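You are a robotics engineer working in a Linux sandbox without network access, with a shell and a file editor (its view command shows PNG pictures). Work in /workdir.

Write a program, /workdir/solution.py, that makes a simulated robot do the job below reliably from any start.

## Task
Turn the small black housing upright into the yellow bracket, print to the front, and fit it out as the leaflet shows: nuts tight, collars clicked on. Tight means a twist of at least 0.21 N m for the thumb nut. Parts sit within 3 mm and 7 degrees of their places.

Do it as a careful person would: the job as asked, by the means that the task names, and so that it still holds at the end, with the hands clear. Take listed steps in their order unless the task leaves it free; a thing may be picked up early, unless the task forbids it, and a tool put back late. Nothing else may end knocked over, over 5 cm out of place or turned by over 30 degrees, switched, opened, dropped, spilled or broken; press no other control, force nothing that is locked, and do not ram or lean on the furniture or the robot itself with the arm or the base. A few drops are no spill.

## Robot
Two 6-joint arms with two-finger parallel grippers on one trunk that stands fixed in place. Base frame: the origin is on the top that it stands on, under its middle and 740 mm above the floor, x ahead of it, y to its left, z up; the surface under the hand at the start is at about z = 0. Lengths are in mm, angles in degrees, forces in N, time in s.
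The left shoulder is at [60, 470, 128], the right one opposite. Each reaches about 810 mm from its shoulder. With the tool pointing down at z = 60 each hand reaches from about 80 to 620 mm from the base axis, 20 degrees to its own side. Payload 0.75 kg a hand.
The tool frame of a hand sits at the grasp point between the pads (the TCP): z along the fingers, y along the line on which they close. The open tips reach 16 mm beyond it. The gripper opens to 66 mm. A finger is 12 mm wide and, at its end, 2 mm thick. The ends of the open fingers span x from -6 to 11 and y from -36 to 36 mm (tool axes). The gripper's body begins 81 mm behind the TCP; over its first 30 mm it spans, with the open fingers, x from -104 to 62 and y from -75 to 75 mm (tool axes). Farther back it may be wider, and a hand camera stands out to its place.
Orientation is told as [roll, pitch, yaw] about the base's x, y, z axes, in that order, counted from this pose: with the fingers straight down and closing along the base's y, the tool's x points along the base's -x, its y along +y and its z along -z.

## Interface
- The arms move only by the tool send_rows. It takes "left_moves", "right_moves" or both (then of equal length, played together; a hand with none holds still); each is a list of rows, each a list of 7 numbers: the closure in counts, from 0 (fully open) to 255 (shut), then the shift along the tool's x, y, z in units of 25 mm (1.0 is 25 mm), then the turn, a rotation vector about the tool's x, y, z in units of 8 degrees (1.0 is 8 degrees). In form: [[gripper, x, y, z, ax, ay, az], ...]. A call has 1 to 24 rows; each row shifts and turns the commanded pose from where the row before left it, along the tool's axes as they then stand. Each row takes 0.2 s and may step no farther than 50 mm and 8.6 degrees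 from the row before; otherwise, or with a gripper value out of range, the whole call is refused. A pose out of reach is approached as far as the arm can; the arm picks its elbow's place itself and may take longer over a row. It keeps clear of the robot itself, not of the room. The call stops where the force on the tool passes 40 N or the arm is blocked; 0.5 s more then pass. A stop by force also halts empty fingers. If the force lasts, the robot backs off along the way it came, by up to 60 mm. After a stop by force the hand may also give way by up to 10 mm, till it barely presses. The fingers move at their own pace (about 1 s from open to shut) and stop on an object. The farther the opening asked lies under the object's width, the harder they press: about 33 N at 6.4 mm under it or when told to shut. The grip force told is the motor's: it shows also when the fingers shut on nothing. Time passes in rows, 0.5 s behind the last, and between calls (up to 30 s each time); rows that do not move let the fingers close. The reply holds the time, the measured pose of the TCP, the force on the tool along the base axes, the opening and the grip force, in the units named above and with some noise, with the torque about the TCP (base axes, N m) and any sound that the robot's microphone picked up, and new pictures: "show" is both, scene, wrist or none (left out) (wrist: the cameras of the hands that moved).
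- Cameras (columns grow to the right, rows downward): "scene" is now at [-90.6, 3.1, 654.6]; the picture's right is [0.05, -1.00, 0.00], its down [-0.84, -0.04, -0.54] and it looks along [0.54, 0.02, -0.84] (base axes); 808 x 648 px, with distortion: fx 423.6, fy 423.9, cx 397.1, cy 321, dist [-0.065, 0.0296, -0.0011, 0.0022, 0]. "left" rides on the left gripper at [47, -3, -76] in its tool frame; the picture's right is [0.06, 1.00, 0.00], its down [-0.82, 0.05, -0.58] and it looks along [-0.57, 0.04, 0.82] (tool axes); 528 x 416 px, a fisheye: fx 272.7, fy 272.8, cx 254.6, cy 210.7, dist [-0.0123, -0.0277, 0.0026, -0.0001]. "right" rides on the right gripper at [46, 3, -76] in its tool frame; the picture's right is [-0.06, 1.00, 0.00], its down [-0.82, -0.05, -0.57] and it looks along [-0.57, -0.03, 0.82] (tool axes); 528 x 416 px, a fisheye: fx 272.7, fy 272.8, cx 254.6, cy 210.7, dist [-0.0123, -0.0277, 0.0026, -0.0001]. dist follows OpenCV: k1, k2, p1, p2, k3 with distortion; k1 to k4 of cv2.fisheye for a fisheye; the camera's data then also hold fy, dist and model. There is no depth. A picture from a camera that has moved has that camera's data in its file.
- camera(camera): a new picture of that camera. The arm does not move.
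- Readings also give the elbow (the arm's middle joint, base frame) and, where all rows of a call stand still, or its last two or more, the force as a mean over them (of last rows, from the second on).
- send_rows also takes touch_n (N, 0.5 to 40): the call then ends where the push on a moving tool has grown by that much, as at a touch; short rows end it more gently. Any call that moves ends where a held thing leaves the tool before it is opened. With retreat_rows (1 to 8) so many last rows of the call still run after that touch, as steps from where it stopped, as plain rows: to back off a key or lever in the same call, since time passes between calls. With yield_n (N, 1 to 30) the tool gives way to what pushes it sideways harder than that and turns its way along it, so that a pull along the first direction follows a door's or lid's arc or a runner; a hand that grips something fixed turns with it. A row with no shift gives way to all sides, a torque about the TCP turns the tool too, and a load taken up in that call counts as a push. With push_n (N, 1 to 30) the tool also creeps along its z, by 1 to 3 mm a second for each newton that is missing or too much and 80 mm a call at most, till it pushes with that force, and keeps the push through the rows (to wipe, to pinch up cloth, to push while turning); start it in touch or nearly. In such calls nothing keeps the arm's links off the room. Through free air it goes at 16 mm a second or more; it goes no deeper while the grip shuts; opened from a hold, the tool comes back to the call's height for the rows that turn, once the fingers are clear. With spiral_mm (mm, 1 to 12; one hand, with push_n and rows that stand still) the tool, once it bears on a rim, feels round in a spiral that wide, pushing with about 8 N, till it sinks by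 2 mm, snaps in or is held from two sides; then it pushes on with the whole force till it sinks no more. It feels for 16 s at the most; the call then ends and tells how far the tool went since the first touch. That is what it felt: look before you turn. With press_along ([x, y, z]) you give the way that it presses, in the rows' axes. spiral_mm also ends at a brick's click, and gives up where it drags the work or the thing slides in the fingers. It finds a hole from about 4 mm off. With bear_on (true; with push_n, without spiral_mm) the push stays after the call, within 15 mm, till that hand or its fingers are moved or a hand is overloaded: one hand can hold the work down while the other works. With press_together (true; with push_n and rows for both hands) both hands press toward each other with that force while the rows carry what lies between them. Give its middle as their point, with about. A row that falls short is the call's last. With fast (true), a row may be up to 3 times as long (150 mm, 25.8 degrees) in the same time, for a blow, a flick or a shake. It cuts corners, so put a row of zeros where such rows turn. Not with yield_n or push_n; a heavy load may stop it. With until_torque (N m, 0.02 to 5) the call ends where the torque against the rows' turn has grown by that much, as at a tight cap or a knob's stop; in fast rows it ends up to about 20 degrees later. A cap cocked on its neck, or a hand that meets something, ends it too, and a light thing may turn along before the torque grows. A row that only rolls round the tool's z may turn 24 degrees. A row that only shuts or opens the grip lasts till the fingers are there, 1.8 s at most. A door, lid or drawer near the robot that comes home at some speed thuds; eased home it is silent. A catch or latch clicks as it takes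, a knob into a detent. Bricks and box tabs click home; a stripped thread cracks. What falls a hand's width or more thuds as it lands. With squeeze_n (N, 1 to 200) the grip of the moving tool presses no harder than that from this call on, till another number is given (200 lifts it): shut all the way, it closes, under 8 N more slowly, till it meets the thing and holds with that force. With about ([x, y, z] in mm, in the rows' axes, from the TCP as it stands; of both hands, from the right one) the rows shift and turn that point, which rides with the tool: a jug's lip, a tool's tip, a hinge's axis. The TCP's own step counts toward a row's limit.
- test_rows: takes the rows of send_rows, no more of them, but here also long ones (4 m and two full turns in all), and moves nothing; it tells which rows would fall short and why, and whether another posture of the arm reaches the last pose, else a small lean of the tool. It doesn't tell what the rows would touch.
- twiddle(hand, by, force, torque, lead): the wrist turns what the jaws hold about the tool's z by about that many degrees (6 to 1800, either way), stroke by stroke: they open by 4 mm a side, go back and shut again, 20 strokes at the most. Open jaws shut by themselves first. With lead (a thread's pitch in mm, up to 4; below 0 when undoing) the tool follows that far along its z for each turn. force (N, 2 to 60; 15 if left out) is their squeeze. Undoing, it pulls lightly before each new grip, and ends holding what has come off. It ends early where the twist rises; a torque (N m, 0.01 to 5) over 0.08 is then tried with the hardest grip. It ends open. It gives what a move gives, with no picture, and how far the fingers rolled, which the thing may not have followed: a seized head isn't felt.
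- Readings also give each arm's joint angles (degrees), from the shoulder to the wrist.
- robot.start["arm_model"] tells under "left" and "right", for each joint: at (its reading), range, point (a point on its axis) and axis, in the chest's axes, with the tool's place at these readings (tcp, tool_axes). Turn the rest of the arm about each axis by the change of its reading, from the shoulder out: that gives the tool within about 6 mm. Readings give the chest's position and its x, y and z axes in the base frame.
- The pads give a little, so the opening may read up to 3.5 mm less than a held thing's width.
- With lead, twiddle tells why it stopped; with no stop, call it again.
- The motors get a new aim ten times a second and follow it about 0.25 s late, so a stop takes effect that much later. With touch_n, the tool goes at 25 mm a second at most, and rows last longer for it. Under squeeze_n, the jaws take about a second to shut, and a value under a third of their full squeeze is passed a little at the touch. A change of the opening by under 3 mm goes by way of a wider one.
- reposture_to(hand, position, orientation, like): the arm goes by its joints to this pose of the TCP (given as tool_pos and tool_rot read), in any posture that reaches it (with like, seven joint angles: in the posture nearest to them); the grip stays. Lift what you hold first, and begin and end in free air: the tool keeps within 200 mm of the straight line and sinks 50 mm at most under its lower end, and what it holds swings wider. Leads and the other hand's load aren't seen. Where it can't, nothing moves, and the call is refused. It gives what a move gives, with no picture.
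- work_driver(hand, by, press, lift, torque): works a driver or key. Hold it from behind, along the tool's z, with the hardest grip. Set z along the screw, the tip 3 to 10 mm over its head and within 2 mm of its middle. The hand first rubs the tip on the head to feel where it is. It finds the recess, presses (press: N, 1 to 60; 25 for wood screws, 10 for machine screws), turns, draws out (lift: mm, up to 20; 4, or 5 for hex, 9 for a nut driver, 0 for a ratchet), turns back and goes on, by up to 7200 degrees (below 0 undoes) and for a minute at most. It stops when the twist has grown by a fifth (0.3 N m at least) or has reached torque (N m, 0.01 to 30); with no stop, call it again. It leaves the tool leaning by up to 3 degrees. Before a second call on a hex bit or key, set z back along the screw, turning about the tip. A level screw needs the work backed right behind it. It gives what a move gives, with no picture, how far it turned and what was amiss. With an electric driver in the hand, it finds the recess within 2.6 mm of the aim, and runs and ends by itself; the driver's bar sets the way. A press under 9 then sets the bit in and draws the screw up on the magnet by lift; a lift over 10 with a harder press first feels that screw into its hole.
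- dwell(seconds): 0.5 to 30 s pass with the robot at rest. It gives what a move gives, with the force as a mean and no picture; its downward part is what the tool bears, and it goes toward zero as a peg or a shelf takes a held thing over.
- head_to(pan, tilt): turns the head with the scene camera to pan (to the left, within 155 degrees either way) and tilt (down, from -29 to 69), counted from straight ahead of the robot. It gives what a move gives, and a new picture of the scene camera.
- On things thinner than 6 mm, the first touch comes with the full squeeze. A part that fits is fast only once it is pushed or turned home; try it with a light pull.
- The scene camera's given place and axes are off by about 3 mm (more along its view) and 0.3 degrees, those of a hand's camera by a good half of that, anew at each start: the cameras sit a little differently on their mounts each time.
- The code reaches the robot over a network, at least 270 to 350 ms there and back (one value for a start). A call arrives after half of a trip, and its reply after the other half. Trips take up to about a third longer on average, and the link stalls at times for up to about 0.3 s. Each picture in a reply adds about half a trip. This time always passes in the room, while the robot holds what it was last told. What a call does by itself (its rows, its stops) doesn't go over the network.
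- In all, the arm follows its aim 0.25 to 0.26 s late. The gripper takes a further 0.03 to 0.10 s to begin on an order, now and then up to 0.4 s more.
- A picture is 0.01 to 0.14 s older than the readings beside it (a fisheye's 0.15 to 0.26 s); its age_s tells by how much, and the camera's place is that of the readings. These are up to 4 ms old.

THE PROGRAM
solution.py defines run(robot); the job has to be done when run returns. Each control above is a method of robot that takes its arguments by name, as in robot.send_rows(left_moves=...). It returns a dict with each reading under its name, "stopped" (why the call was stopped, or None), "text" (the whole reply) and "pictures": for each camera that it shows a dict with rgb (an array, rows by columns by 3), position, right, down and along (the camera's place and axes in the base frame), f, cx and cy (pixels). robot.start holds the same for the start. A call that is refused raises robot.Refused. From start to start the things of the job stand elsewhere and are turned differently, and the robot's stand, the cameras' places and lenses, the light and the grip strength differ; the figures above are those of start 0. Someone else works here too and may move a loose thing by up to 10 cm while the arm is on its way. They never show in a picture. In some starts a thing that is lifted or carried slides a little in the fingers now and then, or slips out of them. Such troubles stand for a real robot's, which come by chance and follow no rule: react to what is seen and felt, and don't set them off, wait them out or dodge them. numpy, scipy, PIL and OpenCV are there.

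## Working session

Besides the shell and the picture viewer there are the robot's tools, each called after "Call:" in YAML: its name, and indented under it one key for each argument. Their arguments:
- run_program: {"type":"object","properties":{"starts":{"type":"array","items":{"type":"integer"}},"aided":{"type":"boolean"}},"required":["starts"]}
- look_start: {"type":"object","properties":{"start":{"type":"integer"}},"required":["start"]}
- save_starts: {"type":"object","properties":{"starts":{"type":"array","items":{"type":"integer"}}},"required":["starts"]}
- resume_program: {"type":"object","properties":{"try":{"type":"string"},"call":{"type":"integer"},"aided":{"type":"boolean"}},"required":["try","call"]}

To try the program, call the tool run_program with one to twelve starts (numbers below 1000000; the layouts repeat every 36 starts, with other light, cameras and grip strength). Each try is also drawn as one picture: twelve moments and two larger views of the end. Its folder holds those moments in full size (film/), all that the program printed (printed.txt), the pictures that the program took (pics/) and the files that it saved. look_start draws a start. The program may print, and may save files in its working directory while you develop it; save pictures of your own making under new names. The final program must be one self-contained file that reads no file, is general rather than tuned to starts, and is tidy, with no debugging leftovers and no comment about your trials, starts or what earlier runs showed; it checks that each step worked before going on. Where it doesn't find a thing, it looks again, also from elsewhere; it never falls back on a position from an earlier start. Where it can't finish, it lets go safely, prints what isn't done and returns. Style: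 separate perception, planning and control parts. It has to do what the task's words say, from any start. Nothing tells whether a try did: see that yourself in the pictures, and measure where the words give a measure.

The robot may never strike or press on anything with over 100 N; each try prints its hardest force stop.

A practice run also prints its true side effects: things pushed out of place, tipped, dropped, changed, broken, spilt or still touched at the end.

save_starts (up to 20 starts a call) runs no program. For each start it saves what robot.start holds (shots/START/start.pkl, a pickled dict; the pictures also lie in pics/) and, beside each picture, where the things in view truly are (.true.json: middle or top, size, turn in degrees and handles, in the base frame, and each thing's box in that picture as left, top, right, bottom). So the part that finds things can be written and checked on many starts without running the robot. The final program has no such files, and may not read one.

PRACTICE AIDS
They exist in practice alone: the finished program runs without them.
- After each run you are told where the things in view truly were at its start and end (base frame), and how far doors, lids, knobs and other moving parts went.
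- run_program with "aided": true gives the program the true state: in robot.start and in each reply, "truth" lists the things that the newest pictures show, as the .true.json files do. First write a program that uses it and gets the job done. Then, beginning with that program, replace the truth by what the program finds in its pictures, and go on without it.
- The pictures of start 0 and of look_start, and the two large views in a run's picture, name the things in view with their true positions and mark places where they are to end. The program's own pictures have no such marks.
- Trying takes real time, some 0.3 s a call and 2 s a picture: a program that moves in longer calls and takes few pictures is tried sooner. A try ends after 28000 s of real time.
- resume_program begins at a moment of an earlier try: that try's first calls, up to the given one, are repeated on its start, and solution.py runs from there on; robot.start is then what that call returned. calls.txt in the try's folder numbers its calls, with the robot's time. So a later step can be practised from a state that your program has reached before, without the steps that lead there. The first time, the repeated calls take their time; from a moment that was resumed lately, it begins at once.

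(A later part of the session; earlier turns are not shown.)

```bash
cd /workdir/dev; cat src/20_vision.py src/25_locate.py src/30_calib.py
```

```text
# ======================================================================================
# Perception
# ======================================================================================

def tone(rgb):
    """Brightness, redness and yellowness."""
    r, g, b = np.moveaxis(np.asarray(rgb, np.float32), -1, 0)
    total = (r + g + b + 30) / 3
    return np.stack([total / 300, (r - g) / total, (0.3 * r + 0.7 * g - b) / total], -1)


PAINT = np.array(list(COLOURS.values()), float)
SHINY = [SURFACE['steel'], SURFACE['steel side'], SURFACE['brass']]


class Picture:
    """A camera picture with its lens and its pose."""

    def __init__(self, data):
        self.rgb = np.asarray(data['rgb'])
        left, _, right = np.linalg.svd(np.column_stack([data['right'], data['down'], data['along']]))
        self.pose = pose(data['position'], left @ right)
        self.focal = np.array([data['f'], data.get('fy', data['f'])])
        self.middle = np.array([data['cx'], data['cy']])
        self.k = np.r_[data.get('dist', ()), np.zeros(5)]
        self.fisheye = data.get('model') == 'fisheye'
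        self.smooth = cv2.GaussianBlur(self.rgb.astype(np.float32), (0, 0), 0.6)
        self.tone = tone(self.smooth)

    def project(self, points):
        local = carry(inverse(self.pose), points)
        k = self.k
        if self.fisheye:
            off_axis = np.hypot(local[..., 0], local[..., 1]) + 1e-9
            angle = np.minimum(np.arctan2(off_axis, local[..., 2]), 1.5)
            return local[..., :2] * (angle * self._bulge(angle) / off_axis)[..., None] * self.focal + self.middle
        return self._distort(local[..., :2] / np.maximum(local[..., 2:], 1.0)) * self.focal + self.middle

    def _bulge(self, angle):
        return np.polyval([*self.k[3::-1], 1.0], angle ** 2)

    def _distort(self, flat):
        k1, k2, p1, p2, k3 = self.k[:5]
        x, y = flat[..., 0], flat[..., 1]
        r2 = x * x + y * y
        gain = 1 + r2 * (k1 + r2 * (k2 + r2 * k3))
        return np.stack([x * gain + 2 * p1 * x * y + p2 * (r2 + 2 * x * x),
                         y * gain + p1 * (r2 + 2 * y * y) + 2 * p2 * x * y], -1)

    def rays(self, pixels):
        seen = (np.asarray(pixels, float) - self.middle) / self.focal
        if self.fisheye:
            radius = np.linalg.norm(seen, axis=-1, keepdims=True) + 1e-9
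            angle = radius
            for _ in range(12):
                angle = np.minimum(radius / self._bulge(angle), 1.5)
            local = np.concatenate([seen / radius * np.sin(angle), np.cos(angle)], -1)
        else:
            flat = seen
            for _ in range(8):
                flat = flat + seen - self._distort(flat)
            local = unit(np.concatenate([flat, np.ones_like(flat[..., :1])], -1))
        return local @ self.pose[:3, :3].T

    def on_plane(self, pixels, height):
        rays, eye = self.rays(pixels), self.pose[:3, 3]
        return eye + rays * ((height - eye[2]) / rays[..., 2:])

    def shows(self, pixels, margin=4):
        height, width = self.rgb.shape[:2]
        inside = np.all((pixels > margin) & (pixels < np.array([width, height]) - 1 - margin), -1)
        if self.fisheye:
            inside &= np.linalg.norm((pixels - self.middle) / self.focal, axis=-1) < 0.92
        return inside

    @staticmethod
    def sample(image, pixels):
        grid = np.asarray(pixels, np.float32)
        return cv2.remap(image, grid[..., 0], grid[..., 1], cv2.INTER_LINEAR, borderMode=cv2.BORDER_REPLICATE)


def surfaces_met(eye, rays, bodies):
    """The surface that each ray meets first, and the index of its body (-1 for the table)."""
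    depth = np.full(len(rays), np.inf)
    surface = np.full(len(rays), SURFACE['table'])
    owner = np.full(len(rays), -1)
    for number, (shape, frame) in enumerate(bodies):
        origin, local = carry(inverse(frame), eye), rays @ frame[:3, :3]
        for solid in shape.solids:
            index, distance, met = solid.cast(origin, local)
            nearer = distance < depth[index]
            index = index[nearer]
            depth[index], surface[index], owner[index] = distance[nearer], met[nearer], number
    return surface, owner


@dataclass
class Outline:
    """Edge points that should be visible, with their picture normals and the change of tone across them."""
    points: np.ndarray
    normals: np.ndarray
    change: np.ndarray  # direction in which the tone changes across the edge
    gauge: np.ndarray   # weights of red, green and blue that measure this change, 1 when in full
    shiny: np.ndarray   # whether one side is metal, which may be the brighter or the darker
    body: np.ndarray


def visible_outline(picture, bodies, others, clear=3.0):
    """The edges of `bodies` that part two different surfaces, as far as no other body hides them."""
    points = np.vstack([carry(frame, shape.points) for shape, frame in bodies])
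    tangents = np.vstack([shape.tangents @ frame[:3, :3].T for shape, frame in bodies])
    body = np.concatenate([np.full(len(shape.points), n) for n, (shape, _) in enumerate(bodies)])
    pixels = picture.project(points)
    along = picture.project(points + 0.5 * tangents) - pixels
    normals = unit(along) @ np.array([[0.0, 1.0], [-1.0, 0.0]])
    eye, everything = picture.pose[:3, 3], list(bodies) + list(others)

    def probe(index, offsets):
        spots = pixels[index] + np.multiply.outer(offsets, normals[index])
        surface, owner = surfaces_met(eye, picture.rays(spots.reshape(-1, 2)), everything)
        return surface.reshape(len(offsets), -1), owner.reshape(len(offsets), -1)

    keep = np.flatnonzero(picture.shows(pixels) & (np.linalg.norm(along, axis=1) > 0.05))
    close, owner = probe(keep, [-0.03, 0.03])
    parts = (close[0] != close[1]) & np.any(owner == body[keep], 0)
    keep, close = keep[parts], close[:, parts]
    wide, _ = probe(keep, [-1.2, 1.2, -clear, clear])
    plain = np.all(wide[:2] == close, 0)
    plain &= np.all(wide != SURFACE['finger'], 0) | np.any(close == SURFACE['finger'], 0) & (clear == 0)
    keep, close = keep[plain], close[:, plain]
    change = tone(PAINT[close[1]]) - tone(PAINT[close[0]])
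    shiny = np.isin(close, SHINY).any(0) & (np.abs(change[:, 0]) < 0.2)
    change[shiny, 0] = 0.12
    middle = PAINT[close].mean(0)
    gauge = np.einsum('nkc,nc->nk', tone(middle[:, None] + np.eye(3)) - tone(middle)[:, None], unit(change))
    gauge /= np.linalg.norm(change, axis=1, keepdims=True) + 0.1
    return Outline(points[keep], normals[keep], unit(change), gauge, shiny, body[keep])


def edge_strength(picture, outline, spots, span, pick=slice(None)):
    """How much the picture changes at `spots` (point, trial, 2) in the way that each edge should; 1 is in full."""
    def across(image, distance):
        step = distance * outline.normals[pick, None, :]
        return picture.sample(image, spots + step) - picture.sample(image, spots - step)

    shiny = outline.shiny[pick]
    amount = np.einsum('ntc,nc->nt', across(picture.smooth, span), outline.gauge[pick])
    seen = across(picture.tone, max(span, 1.6))
    darker = np.minimum(across(picture.tone[..., 0], span), 0) * shiny[:, None]
    amount -= 1800 * darker * outline.gauge[pick].mean(1, keepdims=True).clip(0)
    seen[shiny, :, 0] = np.abs(seen[shiny, :, 0])
    agreement = np.einsum('ntc,nc->nt', unit(seen), outline.change[pick])
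    return np.maximum(amount, 0) * np.clip(2.5 * agreement - 0.75, 0, 1)


def best_shift(picture, outline, reach):
    """The shift of the whole outline, in pixels, that lays it best on the picture's edges."""
    pick = np.linspace(0, len(outline.points) - 1, min(len(outline.points), 160)).astype(int)
    steps = np.arange(-reach, reach + 0.1, 2.0 if reach > 12 else 1.0)
    shifts = np.stack(np.meshgrid(steps, steps), -1).reshape(-1, 2)
    strength = edge_strength(picture, outline, picture.project(outline.points[pick])[:, None, :] + shifts, 2.5, pick)
    score = (strength / (strength + 0.3)).mean(0)
    return shifts[np.argmax(score * (1 - 0.15 * (shifts ** 2).sum(1) / reach ** 2))]


def nearest_edges(picture, pixels, outline, reach):
    """For each outline point, the offset of its edge along the normal and that edge's weight."""
    offsets = np.arange(-reach - 0.5, reach + 0.6, 0.5)
    spots = pixels[:, None, :] + offsets[:, None] * outline.normals[:, None, :]
    strength = edge_strength(picture, outline, spots, 0.9)
    before, here, after = strength[:, :-2], strength[:, 1:-1], strength[:, 2:]
    quality = ((here >= before) & (here > after)) * here ** 2 / (here ** 2 + 0.1 ** 2)
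    best = np.argmax(quality * np.abs(here) ** 0.4 * np.exp(-0.4 * (offsets[1:-1] / reach) ** 2), 1)
    row = np.arange(len(best))
    before, here, after = before[row, best], here[row, best], after[row, best]
    fine = 0.25 * (after - before) / np.maximum(2 * here - before - after, 1e-6)
    return offsets[1:-1][best] + np.clip(fine, -0.25, 0.25), quality[row, best]


@dataclass
class Fit:
    motion: np.ndarray       # takes the bodies from where they were thought to be to where they are seen
    score: float             # share of the expected edges that the picture shows
    count: int               # number of expected edge points
    information: np.ndarray  # what the edges tell of the shift and turn about the pivot
    evidence: np.ndarray     # the information times the shift and turn that the edges alone would give
    step: np.ndarray         # the motion as a shift and a turn about the pivot


def fit_edges(picture, bodies, others, pivot, spread, search=0, reaches=(6, 4, 2.5, 2), clear=3.0):
    """Moves the bodies, as one, onto their edges in the picture.

    `spread` is the prior uncertainty (deviations or a covariance) of the shift and turn about `pivot`,
    `search` how many
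    pixels off the bodies may be at first.
    """
    pivot = np.asarray(pivot, float)
    spread = np.asarray(spread, float)
    prior = np.linalg.inv(spread if spread.ndim == 2 else np.diag(spread ** 2))
    step, information, score, count = np.zeros(6), np.zeros((6, 6)), 0.0, 0

    def pixels_and_slopes(points):
        here = picture.project(carry(nudge(step, pivot), points))
        return here, np.stack([(picture.project(carry(nudge(step + 0.01 * axis, pivot), points)) - here) / 0.01
                               for axis in np.eye(6)], -1)

    for reach in ([None] if search else []) + list(reaches):
        motion = nudge(step, pivot)
        outline = visible_outline(picture, [(shape, motion @ frame) for shape, frame in bodies], others, clear)
        count = len(outline.points)
        if count < 10:
            return Fit(motion, 0.0, count, np.zeros((6, 6)), np.zeros(6), step)
        points = carry(inverse(motion), outline.points)
        pixels, slopes = pixels_and_slopes(points)
        if reach is None:
            slopes = slopes.reshape(-1, 6)
            wanted = np.tile(best_shift(picture, outline, search), count)
            step = step + np.linalg.solve(slopes.T @ slopes / count + prior, slopes.T @ wanted / count)
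            continue
        offsets, quality = nearest_edges(picture, pixels, outline, reach)
        slopes = np.einsum('nc,ncp->np', outline.normals, slopes)
        change = np.zeros(6)
        for width in np.geomspace(reach, max(0.6, reach / 5), 6):
            weights = quality / (1 + ((offsets - slopes @ change) / width) ** 2) ** 2
            weights *= min(1.0, 100 / count) / max(0.5, width) ** 2
            information = slopes.T @ (weights[:, None] * slopes)
            change = np.linalg.solve(information + prior, slopes.T @ (weights * offsets) - prior @ step)
        step = step + change
        score = float(np.mean(np.minimum(1, 2 * quality) * (np.abs(offsets - slopes @ change) < 1.2)))
    return Fit(nudge(step, pivot), score, count, information, (information + prior) @ step, step)


def fit_resting(picture, thing, others):
    """Fits a thing that rests on the table; its height is left a little free, for the camera's is not sure."""
    turning = 0.01 if thing.kind.round and thing.pose[2, 2] > 0.9 else 3.0
    return fit_edges(picture, [thing.body], others, thing.pose[:3, 3], [6, 6, 2.5, 0.3, 0.3, turning], search=18)


def fit_held(picture, kind, in_hand, others):
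    """Fits a thing between the fingers, where it may have slid along them or turned about their line."""
    axes = np.kron(np.eye(2), picture.tool[:3, :3])
    spread = axes @ np.diag([2, 0.5, 2, 1, 3, 1]) ** 2 @ axes.T
    return fit_edges(picture, [(kind.shape, picture.tool @ in_hand)], others, carry(picture.tool, TIP), spread, search=8)


def fit_housing(picture, housing, others):
    return fit_edges(picture, [housing.body], others, housing.pose[:3, 3], [0.5, 0.5, 0.3, 0.2, 0.3, 0.4], reaches=(4, 2.5, 2))


class PoseError:
    """Kalman filter for how far a tool truly lies from its reading.

    The error is linear in offsets, scale errors and sag of the joints, an offset of the whole arm and one of
    the tool; the rest is a local term that fades with the distance from the last observation.
    """
    SPREAD = np.r_[0.8, 0.8, 1.0, 2.0, 2.0, 2.0,  [0.5] * 6,  0.2, 0.4, 0.3, 0.6,  3.0, 3.0, 2.0,  1.0, 1.0, 1.0, 0.5, 0.5, 0.5,
                   0.7, 0.7, 0.7, 0.15, 0.15, 0.15]
    USUAL_JOINTS = np.array([60.0, 20.0, 70.0, 0.0, 80.0, 0.0])

    def __init__(self, linkage):
        self.linkage = linkage
        self.state = np.zeros(len(self.SPREAD))
        self.covariance = np.diag(self.SPREAD ** 2)
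        self.last_seen = pose()

    def _fading(self, reading):
        step = difference(reading, self.last_seen)
        return np.exp(-np.linalg.norm(step[:3]) / 150 - np.linalg.norm(step[3:]) / 90)

    def _terms(self, reading):
        posture, tcp = self.linkage.posture(reading), reading[:3, 3]
        joints = np.vstack([np.radians(np.cross(posture.axes, tcp - posture.points)).T, posture.axes.T])
        _, shoulder, elbow, wrist = posture.points[:4]
        weights = (((shoulder + elbow) / 2, 8, 1), ((elbow + wrist) / 2, 8, 2), (wrist + 0.35 * (tcp - wrist), 9, 4))
        torques = [sum(np.cross(place - posture.points[j], -weight * UP) @ posture.axes[j] / 1000
                       for place, weight, last in weights if j <= last) for j in range(1, 5)]
        usual = self.USUAL_JOINTS * [-np.sign(shoulder[1]), 1, 1, 1, 1, 1]
        return np.hstack([joints, joints * np.radians(posture.joints - usual), joints[:, 1:5] * torques, np.eye(6)[:, :3],
                          np.kron(np.eye(2), reading[:3, :3]), np.eye(6)])

    def _carried_to(self, reading):
        keep = np.r_[np.ones(len(self.state) - 6), np.full(6, self._fading(reading))]
        return keep * self.state, self.covariance * np.outer(keep, keep) + np.diag((1 - keep ** 2) * self.SPREAD ** 2)

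    def true(self, reading):
        return displaced(reading, self._terms(reading) @ self._carried_to(reading)[0])

    def reading(self, true):
        reading = true
        for _ in range(2):
            reading = displaced(reading, difference(true, self.true(reading)))
        return reading

    def doubt(self, reading):
        """Covariance of the true pose."""
        terms = self._terms(reading)
        return terms @ self._carried_to(reading)[1] @ terms.T

    def learn(self, reading, information, evidence, noise):
        """Takes in that the true pose lies off the estimate by x, where information @ x = evidence."""
        terms = self._terms(reading)
        state, covariance = self._carried_to(reading)
        soften = np.linalg.inv(np.eye(6) + information @ np.diag(np.square(noise)))
        self.covariance = np.linalg.inv(np.linalg.inv(covariance) + terms.T @ soften @ information @ terms)
        self.state = state + self.covariance @ terms.T @ soften @ evidence
        self.last_seen = reading
```

```bash
cd /workdir/dev; cat src/40_plan.py src/45_choose.py src/47_bench.py
```

```text
# ======================================================================================
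# Planning: reach, clearance and routes
# ======================================================================================

DOWN = np.diag([-1.0, 1.0, -1.0])


def tool_rotation(yaw, pitch=0.0, roll=0.0):
    """A negative pitch leans the wrist toward the camera's side."""
    return Rotation.from_euler('xyz', [roll, pitch, yaw], degrees=True).as_matrix() @ DOWN


def tool_angles(tool):
    """Yaw, pitch and roll of a tool pose."""
    return Rotation.from_matrix(tool[:3, :3] @ DOWN).as_euler('xyz', degrees=True)[::-1]


@dataclass
class Posture:
    joints: np.ndarray
    points: np.ndarray  # a point on each joint's axis
    axes: np.ndarray
    slack: float        # distance from the nearest limit of reach, in mm or degrees
    tool: np.ndarray

    def bent(self, angles):
        """The tool's pose after each joint has turned on by its angle."""
        tool = self.tool
        for point, axis, angle in zip(self.points[::-1], self.axes[::-1], angles[::-1]):
            tool = nudge(np.r_[0, 0, 0, angle * axis], point) @ tool
        return tool


class Linkage:
    """Kinematics of one arm: a turntable, a shoulder, an elbow and a three-axis wrist."""

    def __init__(self, model, chest):
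        points = np.array(model['point']) + chest
        self.shoulder = points[1]
        self.upper = np.linalg.norm(points[3] - points[1])
        self.fore = np.linalg.norm(points[5] - points[3])
        self.hand = np.linalg.norm(np.array(model['tcp']) + chest - points[5])
        self.crank = angle_between(points[3] - points[1], UP) - model['at'][1]
        self.limits = np.array(model['range'], float)[[0, 1, 3, 4, 5, 6]]
        self.limits[4, 0] = 8.0

    def posture(self, tool):
        wrist = tool[:3, 3] - self.hand * tool[:3, 2]
        span = wrist - self.shoulder
        length = np.linalg.norm(span)
        spare = self.upper + self.fore - 4 - length
        length = np.clip(length, 50, self.upper + self.fore - 0.1)
        at_shoulder = np.degrees(np.arccos((self.upper ** 2 + length ** 2 - self.fore ** 2) / (2 * self.upper * length)))
        at_elbow = np.degrees(np.arccos((self.upper ** 2 + self.fore ** 2 - length ** 2) / (2 * self.upper * self.fore)))
        lean = angle_between(span, UP) - at_shoulder
        table = turn([0, 0, heading(span)])
        elbow = self.shoulder + table @ turn([0, lean, 0]) @ UP * self.upper
        forearm = table @ turn([0, lean + 90 - at_elbow, 0])
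        z, y = forearm.T @ tool[:3, 2], forearm.T @ tool[:3, 1]
        roll, bend = np.degrees(np.arctan2(z[1], -z[2])), np.degrees(np.arccos(np.clip(z[0], -1, 1)))
        y = turn([0, -bend, 0]) @ turn([-roll, 0, 0]) @ y
        joints = np.array([heading(span), lean - self.crank, 180 - at_elbow + self.crank, roll, bend, heading(y[1:])])
        slack = min(spare, np.hypot(*span[:2]) / 2 - 45, *(joints - self.limits[:, 0]), *(self.limits[:, 1] - joints))
        axes = [UP, table[:, 1], table[:, 1], forearm[:, 0], forearm @ turn([roll, 0, 0])[:, 1], tool[:3, 2]]
        return Posture(joints, np.array([self.shoulder, self.shoulder, elbow, wrist, wrist, wrist]), np.array(axes), slack, tool)


def gripper_spheres(opening):
    """Rows of x, y, z and radius in the tool frame that cover the gripper."""
    spheres = [(47, 0, -76, 14), (0, 0, -135, 38), (0, 0, -168, 38), (0, 0, -200, 38)]
    spheres += [(x, y, z, 12) for x in (-92, -66) for y in (-11, 11) for z in (-93, -115)]
    spheres += [(x * (1 - abs(y) / 150), y, -93, 12) for x in (-22, 22) for y in (-63, -42, -21, 0, 21, 42, 63)]
    for z, x0, x1, y0, y1 in ((15, -2, 8, 1, 2), (0, -8, 11, 2, 9), (-15, -14, 14, 3, 16), (-30, -19, 17, 4, 23),
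                              (-45, -25, 20, 6, 30), (-65, -25, 25, 7, 36)):
        spheres += [(x, s * (opening / 2 + y), z, 0) for s in (-1, 1) for x in (x0, (x0 + x1) / 2, x1) for y in (y0, y1)]
    spheres = np.array(spheres, float)
    spheres[:, 3] += np.clip((FINGER_TIP - spheres[:, 2]) / 25, 0.1, 4)  # the farther from the tips, the less is known
    return spheres


class Surroundings:
    """What one arm has to keep clear of, with the gripper as it is and with what it holds."""

    def __init__(self, linkage, bodies, opening, load=None):
        self.linkage = linkage
        self.solids = [(solid, inverse(frame), carry(frame, solid.centre)) for shape, frame in bodies for solid in shape.solids
                       if np.ptp(solid.corners, axis=0).min() > 1]
        self.spheres = gripper_spheres(opening)
        if load is not None:
            shape, frame = load
            points = carry(frame, shape.points[::max(1, len(shape.points) // 120)])
            self.spheres = np.vstack([self.spheres, np.c_[points, np.zeros(len(points))]])

    def clearance(self, tool, posture=None, enough=40.0, table=True):
        """Distance of the arm from everything, up to `enough`."""
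        _, shoulder, elbow, wrist = (posture or self.linkage.posture(tool)).points[:4]
        share = np.linspace(0, 1, 9)[:, None]
        points = np.vstack([carry(tool, self.spheres[:, :3]), wrist + share * (elbow - wrist), elbow + share[:6] * (shoulder - elbow)])
        radii = np.r_[self.spheres[:, 3], np.full(15, 36.0)]
        heights = points[:, 2] - radii
        least = min(enough, heights.min() if table else heights[radii > 2].min())
        for solid, frame, centre in self.solids:
            near = np.linalg.norm(points - centre, axis=1) - radii < solid.radius + least
            if near.any():
                least = min(least, (solid.distance(carry(frame, points[near])) - radii[near]).min())
        return least

    def passable(self, path, margins):
        """Whether the arm can follow the poses, and keep the margin that goes with each."""
        postures = []
        for tool in path:
            postures.append(self.linkage.posture(tool))
            if postures[-1].slack < -1 or len(postures) > 1 and np.abs(postures[-1].joints - postures[-2].joints).max() > 45:
                return False
        order = np.argsort(np.abs(np.arange(len(path)) - len(path) / 2))
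        return all(self.clearance(path[i], postures[i], margins[i] + 1) >= margins[i] for i in order)


def leg(start, goal, way=0, step=35.0):
    """Poses along a straight line, without the first; `way` adds a full turn of yaw."""
    begin = tool_angles(start)
    change = wrapped(tool_angles(goal) - begin) + [360 * way, 0, 0]
    shift = goal[:3, 3] - start[:3, 3]
    count = int(max(1, np.ceil(np.linalg.norm(shift) / step), np.ceil(np.linalg.norm(change) / 7)))
    return [pose(start[:3, 3] + t * shift, tool_rotation(*(begin + t * change))) for t in np.arange(1, count + 1) / count]


def plan_route(surroundings, start, goal):
    """The shortest clear route that rises, crosses (by way of a third point if need be) and sinks."""
    ends = [surroundings.clearance(start), surroundings.clearance(goal)]
    here, there = start[:3, 3], goal[:3, 3]
    inward = unit(surroundings.linkage.shoulder * [1, 1, 0] - (here + there) / 2 * [1, 1, 0])
    aside = np.cross(UP, unit((there - here) * [1, 1, 0]))
    long_way = -int(np.sign(wrapped(tool_angles(goal)[0] - tool_angles(start)[0])))
    options = [(rise + sink + 1.5 * np.linalg.norm(bow) + 200 * abs(way) + 0.2 * abs(here[2] + rise - there[2] - sink), rise, sink, bow, way)
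               for rise in (0, 20, 45, 80, 120, 170, 230) for sink in (0, 20, 45, 80, 120, 170, 230)
               for bow in (np.zeros(3), 80 * inward, 90 * aside, -90 * aside, 180 * aside, -180 * aside)
               for way in (0, long_way)]
    options.sort(key=lambda option: option[0])
    for margin in (20.0, 8.0):
        for _, rise, sink, bow, way in options:
            top, over = shifted(start, rise * UP), shifted(goal, sink * UP)
            if min(surroundings.linkage.posture(top).slack, surroundings.linkage.posture(over).slack) < -1:
                continue
            across = leg(top, over, way, 35.0 if not bow.any() else 20.0)
            share = np.arange(1, len(across) + 1) / len(across)
            across = [shifted(tool, bow * np.sin(np.pi * t)) for tool, t in zip(across, share)]
            up, down = leg(start, top) if rise else [], leg(over, goal, step=25.0) if sink else []
            margins = [min(margin, ends[0] - 1)] * len(up)
            margins += [min(margin, *(clear - 1 + 0.25 * np.linalg.norm(tool[:3, 3] - end) for clear, end in zip(ends, (here, there))))
                        for tool in across]
            margins += [min(margin, ends[1] - 1)] * len(down)
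            if surroundings.passable([start] + up + across + down, [-np.inf] + margins):
                return up + across + down
    return None


def pointing(target, yaw, pitch, back=0.0):
    """The tool pose whose finger tips are `back` mm short of a target."""
    rotation = tool_rotation(yaw, pitch)
    return pose(np.asarray(target) - rotation @ (TIP + [0, 0, back]), rotation)


# Pitches of a grasp, each with the effort that it costs.
ANY_PITCH = {0: 0, -12: 0.5, 12: 1, -22: 2.5, 22: 3, -32: 5, 32: 6, -42: 10}
TURNING_PITCH = {-48: 0, 48: 2, -40: 2, 40: 4, -55: 4, 55: 4}


@dataclass
class Transfer:
    side: str
    grasp: np.ndarray  # the tool's pose in the thing's frame
    goal: np.ndarray   # the thing's pose at the end
    effort: float


class Chooser:
    """Picks the arm and the grasp that take a thing from one pose to another."""

    def __init__(self, linkages, bodies, kind):
        self.kind = kind
        self.around = {(side, extra): Surroundings(linkage, bodies, min(FULL_OPENING, kind.width + extra))
                       for side, linkage in linkages.items() for extra in (8, 18)}
        self.known = {}

    def effort(self, side, tool, extra, lift):
        """How awkward it is to come down to a tool pose; infinite where it cannot be done."""
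        key = (side, extra, lift, *np.round(tool[:3].ravel(), 1))
            self.known[key] = self._effort(self.around[side, extra], tool, lift)

    @staticmethod
    def _effort(around, tool, lift):
        tools = [tool, shifted(tool, lift * UP)]
        postures = [around.linkage.posture(each) for each in tools]
        slack = min(posture.slack for posture in postures)
        if slack < 4 or tool[2, 2] > -0.55:
            return np.inf
        clear = min(around.clearance(each, posture, 14, table=False) for each, posture in zip(tools, postures))
        if clear < 0:
            return np.inf
        *_, roll, bend, twist = np.abs(postures[0].joints)
        return 30 / (clear + 1) + 0.4 * max(0, 25 - slack) + 0.03 * roll + 0.02 * twist + 0.4 * max(0, 35 - bend)

    def best(self, start, goal, pitches, lift):
        """The easiest transfer; `pitches` gives each allowed pitch of the grasp its own effort."""
        upright = start[2, 2] > 0.9
        yaws = range(0, 360, 15) if self.kind.round and upright else (0, 180)
        spins = range(0, 360, 15) if self.kind.round else (0,)
        best = None
        for side, (pitch, base), yaw in itertools.product(('left', 'right'), pitches.items(), yaws):
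            if best and base >= best.effort:
                continue
            grasp = pointing(self.kind.grip, yaw, pitch)
            effort = base + self.effort(side, start @ grasp, 18, 45)
            if effort < (best.effort if best else np.inf):
                for end in (goal @ pose(rotation=turn(spin * UP)) for spin in spins):
                    total = effort + self.effort(side, end @ grasp, 8, lift)
                    if total < (best.effort if best else np.inf):
                        best = Transfer(side, grasp, end, total)
        return best

    def spots(self, start, goal, sides):
        """Free places on the table, the handiest first."""
        grid = np.array([(x, y, 12.0) for x in range(30, 500, 20) for y in range(-400, 401, 20)])
        around = self.around[sides[0], 8]
        room = np.min([solid.distance(carry(frame, grid)) for solid, frame, _ in around.solids], 0) - self.kind.radius
        headroom = np.min([solid.distance(carry(frame, grid + 108 * UP)) for solid, frame, _ in around.solids], 0)
        cost = 0.3 * np.maximum(0, 50 - room) + 0.15 * np.maximum(0, 120 - headroom)
        cost += 0.01 * sum(np.linalg.norm(grid - end[:3, 3], axis=1) for end in (start, goal))
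        for side, easy in zip(sides, (540, 480)):
            reach = np.linalg.norm(grid[:, :2] - self.around[side, 8].linkage.shoulder[:2], axis=1)
            cost += 0.1 * np.maximum(0, reach - easy) + 0.1 * np.maximum(0, 270 - reach)
        cost[room < 18] = np.inf
        while np.isfinite(cost.min()):
            best = grid[np.argmin(cost)]
            cost[np.linalg.norm(grid - best, axis=1) < 45] = np.inf
            yield pose(best * [1, 1, 0])

    def easiest_side(self, frame, pitches, lift):
        """The arm that best gets at a thing in this pose, or None."""
        yaws = range(0, 360, 15) if self.kind.round and frame[2, 2] > 0.9 else (0, 180)
        effort, side = min((base + self.effort(side, frame @ pointing(self.kind.grip, yaw, pitch), 18 if lift == 45 else 8, lift), side)
                           for side in ('left', 'right') for pitch, base in pitches.items() for yaw in yaws)
        return side if np.isfinite(effort) else None

    def plan(self, start, goal, pitches, lift):
        """The transfers that lead to the goal: one, or two with a stop on the table. Empty if there are none."""
        upright = start[2, 2] > 0.9
        direct = self.best(start, goal, pitches, lift) if upright else None
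        if direct and direct.effort < 28:
            return [direct]
        plans = [[direct]] if direct else []
        first_pitches = ANY_PITCH if upright else TURNING_PITCH
        sides = self.easiest_side(start, first_pitches, 45), self.easiest_side(goal, pitches, lift)
        for spot in itertools.islice(self.spots(start, goal, sides), 12) if all(sides) else ():
            for stop in [spot @ pose(rotation=turn(yaw * UP)) for yaw in ((0,) if self.kind.round else range(0, 360, 30))]:
                second = self.best(stop, goal, pitches, lift)
                first = second and self.best(start, stop, first_pitches, 30)
                if first:
                    plans.append([first, second])
            if len(plans) > 2:
                break
        return min(plans, key=lambda plan: sum(transfer.effort + 8 for transfer in plan), default=[])


@dataclass(eq=False)
class Step:
    """One part to be fitted."""
    name: str
    kind: Kind
    place: np.ndarray     # the pose in which the hand leaves it, in the frame of the bracket or the housing
    entry: float          # how far above that it first meets what it goes into or onto
    on_housing: bool = False
    point: tuple = (0, 0, 0)  # the point of the part that has to be lined up best
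    pitches: dict = field(default_factory=lambda: ANY_PITCH)


def assembly_steps():
    """The leaflet's steps in their order."""
    sides = (('right', -1), ('left', 1))
    towers = (('short', SHORT_MOUTH), ('tall', TALL_MOUTH))
    steps = [Step('housing', HOUSING, pose(POCKET_FLOOR * UP), WALL_TOP - POCKET_FLOOR, pitches={-10: 0, 0: 1, -20: 2, 10: 3, -30: 5})]
    steps += [Step(f'{name} toe clamp', CLAMP, pose([0, s * (STUD_Y - CLAMP_HOLE), PEDESTAL_TOP], turn(90 * s * UP)),
                   STUD_TOP - PEDESTAL_TOP, point=(CLAMP_HOLE, 0, 0)) for name, s in sides]
    steps += [Step(f'{name} thumb nut', NUT, pose([0, s * STUD_Y, STUD_TOP - 3]), 3, pitches={0: 0}) for name, s in sides]
    steps += [Step('spring', SPRING, pose(TALL_MOUTH - 24 * UP), 24, True), Step('slider', SLIDER, pose(TALL_MOUTH - 6 * UP), 6, True)]
    steps += [Step(f'{name} spout', SPOUT, pose(mouth - 12 * UP), 12, True) for name, mouth in towers]
    steps += [Step(f'{name} collar', COLLAR, pose(mouth - 12 * UP), 50, True) for name, mouth in towers]
    return steps


class Bench:
    """What is known of the things on the table."""

    def __init__(self, robot):
        self.robot = robot
        self.bracket = None
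        self.leaflet = None
        self.loose = []
        self.fitted = {}

    @property
    def housing(self):
        return self.fitted.get('housing')

    def landmarks(self):
        return [(BRACKET, self.bracket)]

    def clutter(self, *without):
        return [thing.body for thing in [*self.loose, *self.fitted.values()] if thing not in without]

    def bodies(self, *without):
        fixtures = [(self.robot, pose()), (BRACKET, self.bracket), (LEAFLET, self.leaflet)]
        return [body for body in fixtures if body[1] is not None] + self.clutter(*without)

    def goal(self, step):
        return (self.housing.pose if step.on_housing else self.bracket) @ step.place

    def plan(self, step, linkages):
        """The loose part that is easiest to bring to a step's place, and the transfers for it."""
        options = [(thing, Chooser(linkages, self.bodies(thing), thing.kind).plan(thing.pose, self.goal(step), step.pitches, step.entry + 20))
                   for thing in self.loose if thing.kind is step.kind]
        return min((option for option in options if option[1]), default=(None, []),
                   key=lambda option: sum(transfer.effort + 8 for transfer in option[1]))


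def parking_pose(linkage):
    """Out of the scene camera's and the other arm's way."""
    return pose(linkage.shoulder + [240, 0, 130], DOWN)


def calibration_views(surroundings, bracket):
    """Tool poses from which the hand's camera sees the bracket in different ways."""
    shoulder = surroundings.linkage.shoulder
    side, ahead = np.sign(shoulder[1]), heading(bracket[:3, 3] - shoulder)
    for yaw, pitch, back, along in ((0, -20, 170, 30), (55, -15, 120, 60), (-40, -35, 110, 0), (0, 0, 100, 80),
                                    (-60, 0, 110, 90), (30, -30, 150, 30), (-20, -25, 130, 70), (20, -10, 140, 90)):
        view = pointing(carry(bracket, [0, along * side, 50]), ahead + yaw * side, pitch, back)
        if surroundings.linkage.posture(view).slack > 5 and surroundings.clearance(view) > 30:
            yield view
```

```bash
cd /workdir/dev; cat src/50_arm.py src/60_job.py
```

```text
# ======================================================================================
# Control: one arm
# ======================================================================================

JOINT_PLAY = np.array([0.11, 0.24, 0.36, 0.14, 0.18, 0.16])  # a little under what friction holds the joints back by


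def closure_for(opening):
    return 255 * (1 - np.clip(opening / FULL_OPENING, 0, 1))


class Trouble(Exception):
    """A step did not go as planned."""


class Link:
    """The robot's controls and its newest readings."""

    def __init__(self, robot):
        self.robot = robot
        self.readings = robot.start

    def call(self, control, **arguments):
        reply = getattr(self.robot, control)(**arguments)
        if 'left_tool_pos' in reply:
            self.readings = reply
        return reply

    def picture(self, camera):
        return Picture(self.call('camera', camera=camera)['pictures'][camera])


class Arm:
    """Moves one hand. `aim` is what the motors are told, `reading` what they tell, `tool` where the hand truly is."""

    def __init__(self, link, side):
        start = link.readings
        self.link, self.side = link, side
        self.linkage = Linkage(start['arm_model'][side], np.array(start['chest position']))
        self.error = PoseError(self.linkage)
        self.aim = self.wanted = self.reading
        self.lead = np.zeros(6)
        self.told_mount = inverse(self.reading) @ Picture(start['pictures'][side]).pose
        self.mount = self.told_mount
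        self.mount_doubt = np.diag([2.5, 2.5, 2.5, 0.1, 0.1, 0.1]) ** 2
        self.closure = 0.0
        self.held = None
        self.in_hand = None
        self.parked = False

    def read(self, name):
        return self.link.readings[f'{self.side}_{name}']

    @property
    def reading(self):
        return pose(self.read('tool_pos'), tool_rotation(*self.read('tool_rot')[::-1]))

    @property
    def tool(self):
        return self.error.true(self.reading)

    @property
    def opening(self):
        return self.read('width')

    def play(self, aims, rest=0, **options):
        """Sends aims as rows. The reply's 'short' tells whether they ended early."""
        rows = []
        for aim in aims:
            step = difference(aim, self.aim)
            count = int(np.ceil(max(np.linalg.norm(step[:3]) / 48, np.linalg.norm(step[3:]) / 8.4, 0.1)))
            for _ in range(count):
                local = step.reshape(2, 3) @ self.aim[:3, :3] / count
                rows.append([self.closure, *local[0] / 25, *local[1] / 8])
                self.aim = displaced(self.aim, step / count)
        rows += [[self.closure, 0, 0, 0, 0, 0, 0]] * rest
        for first in range(0, len(rows), 24):
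            moves = [[float(value) for value in row] for row in rows[first:first + 24]]
            reply = self.link.call('send_rows', **{f'{self.side}_moves': moves}, **options)
            short = bool(reply['stopped']) or 'out of reach' in reply['text']
            if short:
                self.lead = np.zeros(6)
                self.anchor()
                break
        return dict(reply, short=short)

    def follow(self, path, free=True, **options):
        """Moves along true poses, leading each joint by as much as its friction holds it back.

        In free air the hand's miss is taken for an error of the aim, and the next move makes up for it.
        """
        aims, joints = [], self.linkage.posture(self.reading if free else self.wanted).joints
        for tool in path:
            self.wanted = self.error.reading(tool)
            posture = self.linkage.posture(self.wanted)
            play = JOINT_PLAY + [0, 0.0015 * np.hypot(*(posture.points[3] - posture.points[0])[:2]), 0, 0, 0, 0]
            self.lead = np.clip(self.lead + play * (posture.joints - joints) / 0.1, -play, play)
            aims.append(posture.bent(self.lead))
            joints = posture.joints
        reply = self.play(aims, **options)
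        if free:
            self.anchor()
        return reply

    def anchor(self):
        self.wanted = self.reading
        self.aim = self.linkage.posture(self.wanted).bent(self.lead)

    def relax(self, rest=0):
        """Aims at where the hand is, so that it neither creeps nor presses."""
        self.lead = np.zeros(6)
        self.wanted = self.reading
        return self.play([self.wanted], rest)

    def lower(self, goal, heights):
        """Comes down toward a goal in stages; each stage makes up for the miss of the one before."""
        for height in heights:
            self.follow(leg(self.tool, shifted(goal, height * UP), step=16), rest=1)

    def press(self, goal, beyond, rest=1):
        """Goes straight down to a goal and aims past it; the soft joints turn that into a light push."""
        start = self.error.true(self.wanted)
        path = leg(start, shifted(start, (goal[2, 3] - beyond - start[2, 3]) * UP), step=5)
        return self.follow(path, free=False, rest=rest)

    def rise(self, height):
        return self.follow(leg(self.tool, shifted(self.tool, height * UP), step=12))

    def check_load(self):
        if self.held and self.opening < self.held.kind.width - 6:
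            name, self.held = self.held.kind.name, None
            raise Trouble(f'the {name} has slipped out')

    def steer(self, goal, point, within=0.4, tries=3):
        """Brings a point of the tool frame right over its place at the goal, by the wrist alone."""
        for _ in range(tries):
            tool = self.tool
            miss = (carry(goal, point) - carry(tool, point)) * [1, 1, 0]
            if np.linalg.norm(miss) < within:
                break
            wrist = carry(tool, [0, 0, -self.linkage.hand])
            lever = carry(tool, point) - wrist
            miss[2] = -(miss @ lever) / lever[2]
            self.follow([nudge(np.r_[0, 0, 0, np.degrees(np.cross(lever, miss) / (lever @ lever))], wrist) @ tool], rest=1)

    def set_fingers(self, opening, **options):
        self.closure = closure_for(opening)
        return self.play([], rest=1, **options)

    def look(self):
        """A picture of the hand's camera, placed where the camera is believed to be."""
        picture = self.link.picture(self.side)
        picture.reading = picture.pose @ inverse(self.told_mount)
        self.place_camera(picture)
        return picture

    def place_camera(self, picture):
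        picture.tool = self.error.true(picture.reading)
        picture.pose = picture.tool @ self.mount

    def own_bodies(self, picture):
        """The fingers and what they hold."""
        bodies = [(finger_shape(self.opening), picture.tool)]
        return bodies + ([(self.held.kind.shape, picture.tool @ self.in_hand)] if self.held else [])

    def calibrate_mount(self, picture):
        """Finds the camera's place on the gripper from where it sees the open fingers."""
        picture.pose = self.mount
        fit = fit_edges(picture, [(finger_shape(self.opening), pose())], [], TIP, self.mount_doubt,
                        search=10 * (self.mount_doubt[1, 1] > 1), clear=0)
        if fit.score > 0.6:
            self.mount = inverse(fit.motion) @ self.mount
            self.mount_doubt = np.linalg.inv(np.linalg.inv(self.mount_doubt) + fit.information)
        self.place_camera(picture)
        return fit

    def localise(self, picture, fixed, others):
        """Learns where the hand is from the fixed bodies in its picture."""
        doubt = self.error.doubt(picture.reading)
        blur = np.sqrt(np.trace(doubt[:3, :3])) * 1.5 + np.sqrt(np.trace(doubt[3:, 3:])) * 5
        fit = fit_edges(picture, fixed, others + self.own_bodies(picture), picture.tool[:3, 3], 4 * doubt + np.diag([1, 1, 1, 0.1, 0.1, 0.1]),
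                        search=int(np.clip(2 * blur, 8, 44)), reaches=(10, 6, 4, 2.5) if blur > 8 else (5, 3, 2))
        if fit.score > 0.5 and fit.count > 40:
            self.error.learn(picture.reading, fit.information, -fit.evidence, [0.15, 0.15, 0.15, 0.05, 0.05, 0.05])
            self.place_camera(picture)
        return fit


# ======================================================================================
# Control: the job
# ======================================================================================

class Job:
    def __init__(self, robot):
        self.link = Link(robot)
        self.arms = {side: Arm(self.link, side) for side in ('left', 'right')}
        self.bench = Bench(robot_shape([arm.linkage.shoulder for arm in self.arms.values()]))

    # ---- moving about

    def go(self, arm, goal, rest=0):
        """Takes a clear route to a tool pose."""
        load = (arm.held.kind.shape, arm.in_hand) if arm.held else None
        opening = max(arm.opening, FULL_OPENING * (1 - arm.closure / 255))
        path = plan_route(Surroundings(arm.linkage, self.bench.bodies(arm.held), opening, load), arm.tool, goal)
        if path is None:
            raise Trouble('there is no clear route')
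        arm.parked = False
        reply = arm.follow(path, rest=rest)
        arm.check_load()
        if reply['short']:
            raise Trouble('the arm was stopped on its way')

    def park(self, *arms):
        for arm in arms or self.arms.values():
            if not arm.parked:
                self.go(arm, parking_pose(arm.linkage))
                arm.parked = True

    def observe(self, arm):
        """A picture from a hand at rest, whose pose is corrected by the bracket in it."""
        arm.relax()
        picture = arm.look()
        fit = arm.localise(picture, self.bench.landmarks(), self.bench.clutter(arm.held))
        log('localise', round(fit.score, 2), fit.count, fit.step)
        return picture

    def calibrate(self, arm):
        """Learns the arm's errors from a few views of the bracket."""
        self.park(*(other for other in self.arms.values() if other is not arm))
        good = 0
        for goal in calibration_views(Surroundings(arm.linkage, self.bench.bodies(), FULL_OPENING), self.bench.bracket):
            self.go(arm, goal, rest=1)
            arm.relax()
            picture = arm.look()
            arm.calibrate_mount(picture)
            fit = arm.localise(picture, self.bench.landmarks(), self.bench.clutter())
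            log('calibrate', arm.side, arm.mount[:3, 3], round(fit.score, 2), fit.count, fit.step)
            keep(picture, 'cal', B=self.bench.bracket)
            good += fit.score > 0.7
            if good == 4:
                return
        if good < 2:
            raise Trouble(f'the {arm.side} hand does not find the bracket')

    # ---- picking up and putting down

    def measure(self, arm, thing):
        """Where the hand sees a thing on the table."""
        picture = self.observe(arm)
        fit = fit_resting(picture, thing, self.bench.bodies(thing) + arm.own_bodies(picture))
        log('measure', thing.kind.name, round(fit.score, 2), fit.count, fit.step)
        keep(picture, 'measure', B=self.bench.bracket, thing=fit.motion @ thing.pose, kind=thing.kind.name, w=arm.opening)
        if fit.score < 0.45:
            raise Trouble(f'the {thing.kind.name} is not where it was')
        return fit.motion @ thing.pose

    def measure_load(self, arm, picture):
        """Corrects the pose of the held thing in the hand."""
        fit = fit_held(picture, arm.held.kind, arm.in_hand, [(finger_shape(arm.opening), picture.tool)] + self.bench.bodies(arm.held))
        log('load', round(fit.score, 2), fit.count, (fit.step.reshape(2, 3) @ picture.tool[:3, :3]).ravel())
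        if fit.score > 0.35:
            arm.in_hand = inverse(picture.tool) @ fit.motion @ picture.tool @ arm.in_hand
        keep(picture, 'load', B=self.bench.bracket, thing=picture.tool @ arm.in_hand, kind=arm.held.kind.name, w=arm.opening, H=self.bench.housing and self.bench.housing.pose)

    def pick(self, arm, thing, grasp):
        kind = thing.kind
        arm.closure = closure_for(kind.width + 20)
        self.go(arm, shifted(thing.pose @ grasp, 42 * UP), rest=1)
        seen = self.measure(arm, thing)
        goal = seen @ grasp
        arm.lower(goal, (12, 4, 0))
        miss = difference(goal, arm.tool)
        log('at grasp', miss)
        if np.linalg.norm(miss[:3]) > 3.5:
            raise Trouble(f'the fingers did not get round the {kind.name}')
        arm.relax()
        arm.set_fingers(0)
        log('closed', arm.opening, difference(goal, arm.tool))
        if abs(arm.opening - kind.width) > 5:
            raise Trouble(f'the fingers missed the {kind.name}')
        arm.held, arm.in_hand = thing, inverse(arm.tool) @ seen
        arm.in_hand[1, 3] -= carry(arm.in_hand, kind.grip)[1]
        arm.rise(30)
        arm.check_load()

    def let_go(self, arm, rise):
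        """Opens a little and draws the fingers off the held thing."""
        thing, arm.held = arm.held, None
        arm.relax()
        arm.set_fingers(thing.kind.width + 10)
        arm.anchor()
        arm.rise(rise)

    def set_down(self, arm, goal):
        """Stands the held thing on the table."""
        thing = arm.held
        self.go(arm, shifted(goal, 26 * UP) @ inverse(arm.in_hand), rest=1)
        self.measure_load(arm, self.observe(arm))
        tool = goal @ inverse(arm.in_hand)
        arm.lower(tool, (14, 7))
        arm.press(tool, 7)
        log('down', difference(arm.tool @ arm.in_hand, goal), arm.read('force'))
        thing.pose = shifted(goal, difference(arm.tool @ arm.in_hand, goal)[:3] * [1, 1, 0])
        self.let_go(arm, thing.kind.height - thing.kind.grip[2] + 18)

    def bring(self, step):
        """Gets a part for a step into a hand, by way of a stop on the table if need be. Returns the arm and the goal."""
        for _ in range(4):
            thing, plan = self.bench.plan(step, {side: arm.linkage for side, arm in self.arms.items()})
            if not plan:
                raise Trouble(f'no {step.kind.name} can be reached')
            log('PLAN', step.name, thing.pose[:3, 3], [(t.side, tool_angles(t.grasp), t.goal[:3, 3], round(t.effort)) for t in plan])
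            arm = self.arms[plan[0].side]
            self.park(*(other for other in self.arms.values() if other is not arm))
            self.pick(arm, thing, plan[0].grasp)
            if len(plan) == 1:
                return arm, plan[0].goal
            self.set_down(arm, plan[0].goal)
        raise Trouble(f'the {step.kind.name} does not get to its place')

    # ---- fitting

    def align(self, arm, step, goal):
        """Holds the part just over its place, lined up by the camera. Returns the tool pose for the part's place."""
        clear = step.entry + 5
        self.go(arm, shifted(goal, (clear + 16) * UP) @ inverse(arm.in_hand), rest=1)
        for heights in ((clear + 8, clear + 3), (clear,)):
            picture = self.observe(arm)
            self.measure_load(arm, picture)
            if step.on_housing:
                fit = fit_housing(picture, self.bench.housing, arm.own_bodies(picture) + self.bench.bodies(self.bench.housing, arm.held))
                log('housing', round(fit.score, 2), fit.count, fit.step)
                if fit.score > 0.5:
                    self.bench.housing.pose, goal = fit.motion @ self.bench.housing.pose, fit.motion @ goal
            tool = goal @ inverse(arm.in_hand)
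            arm.lower(tool, heights)
            log('hover', difference(shifted(tool, heights[-1] * UP), arm.tool))
        point = carry(arm.in_hand, step.point)
        arm.steer(tool, point)
        log('steered', carry(tool, point) - carry(arm.tool, point))
        return tool
```

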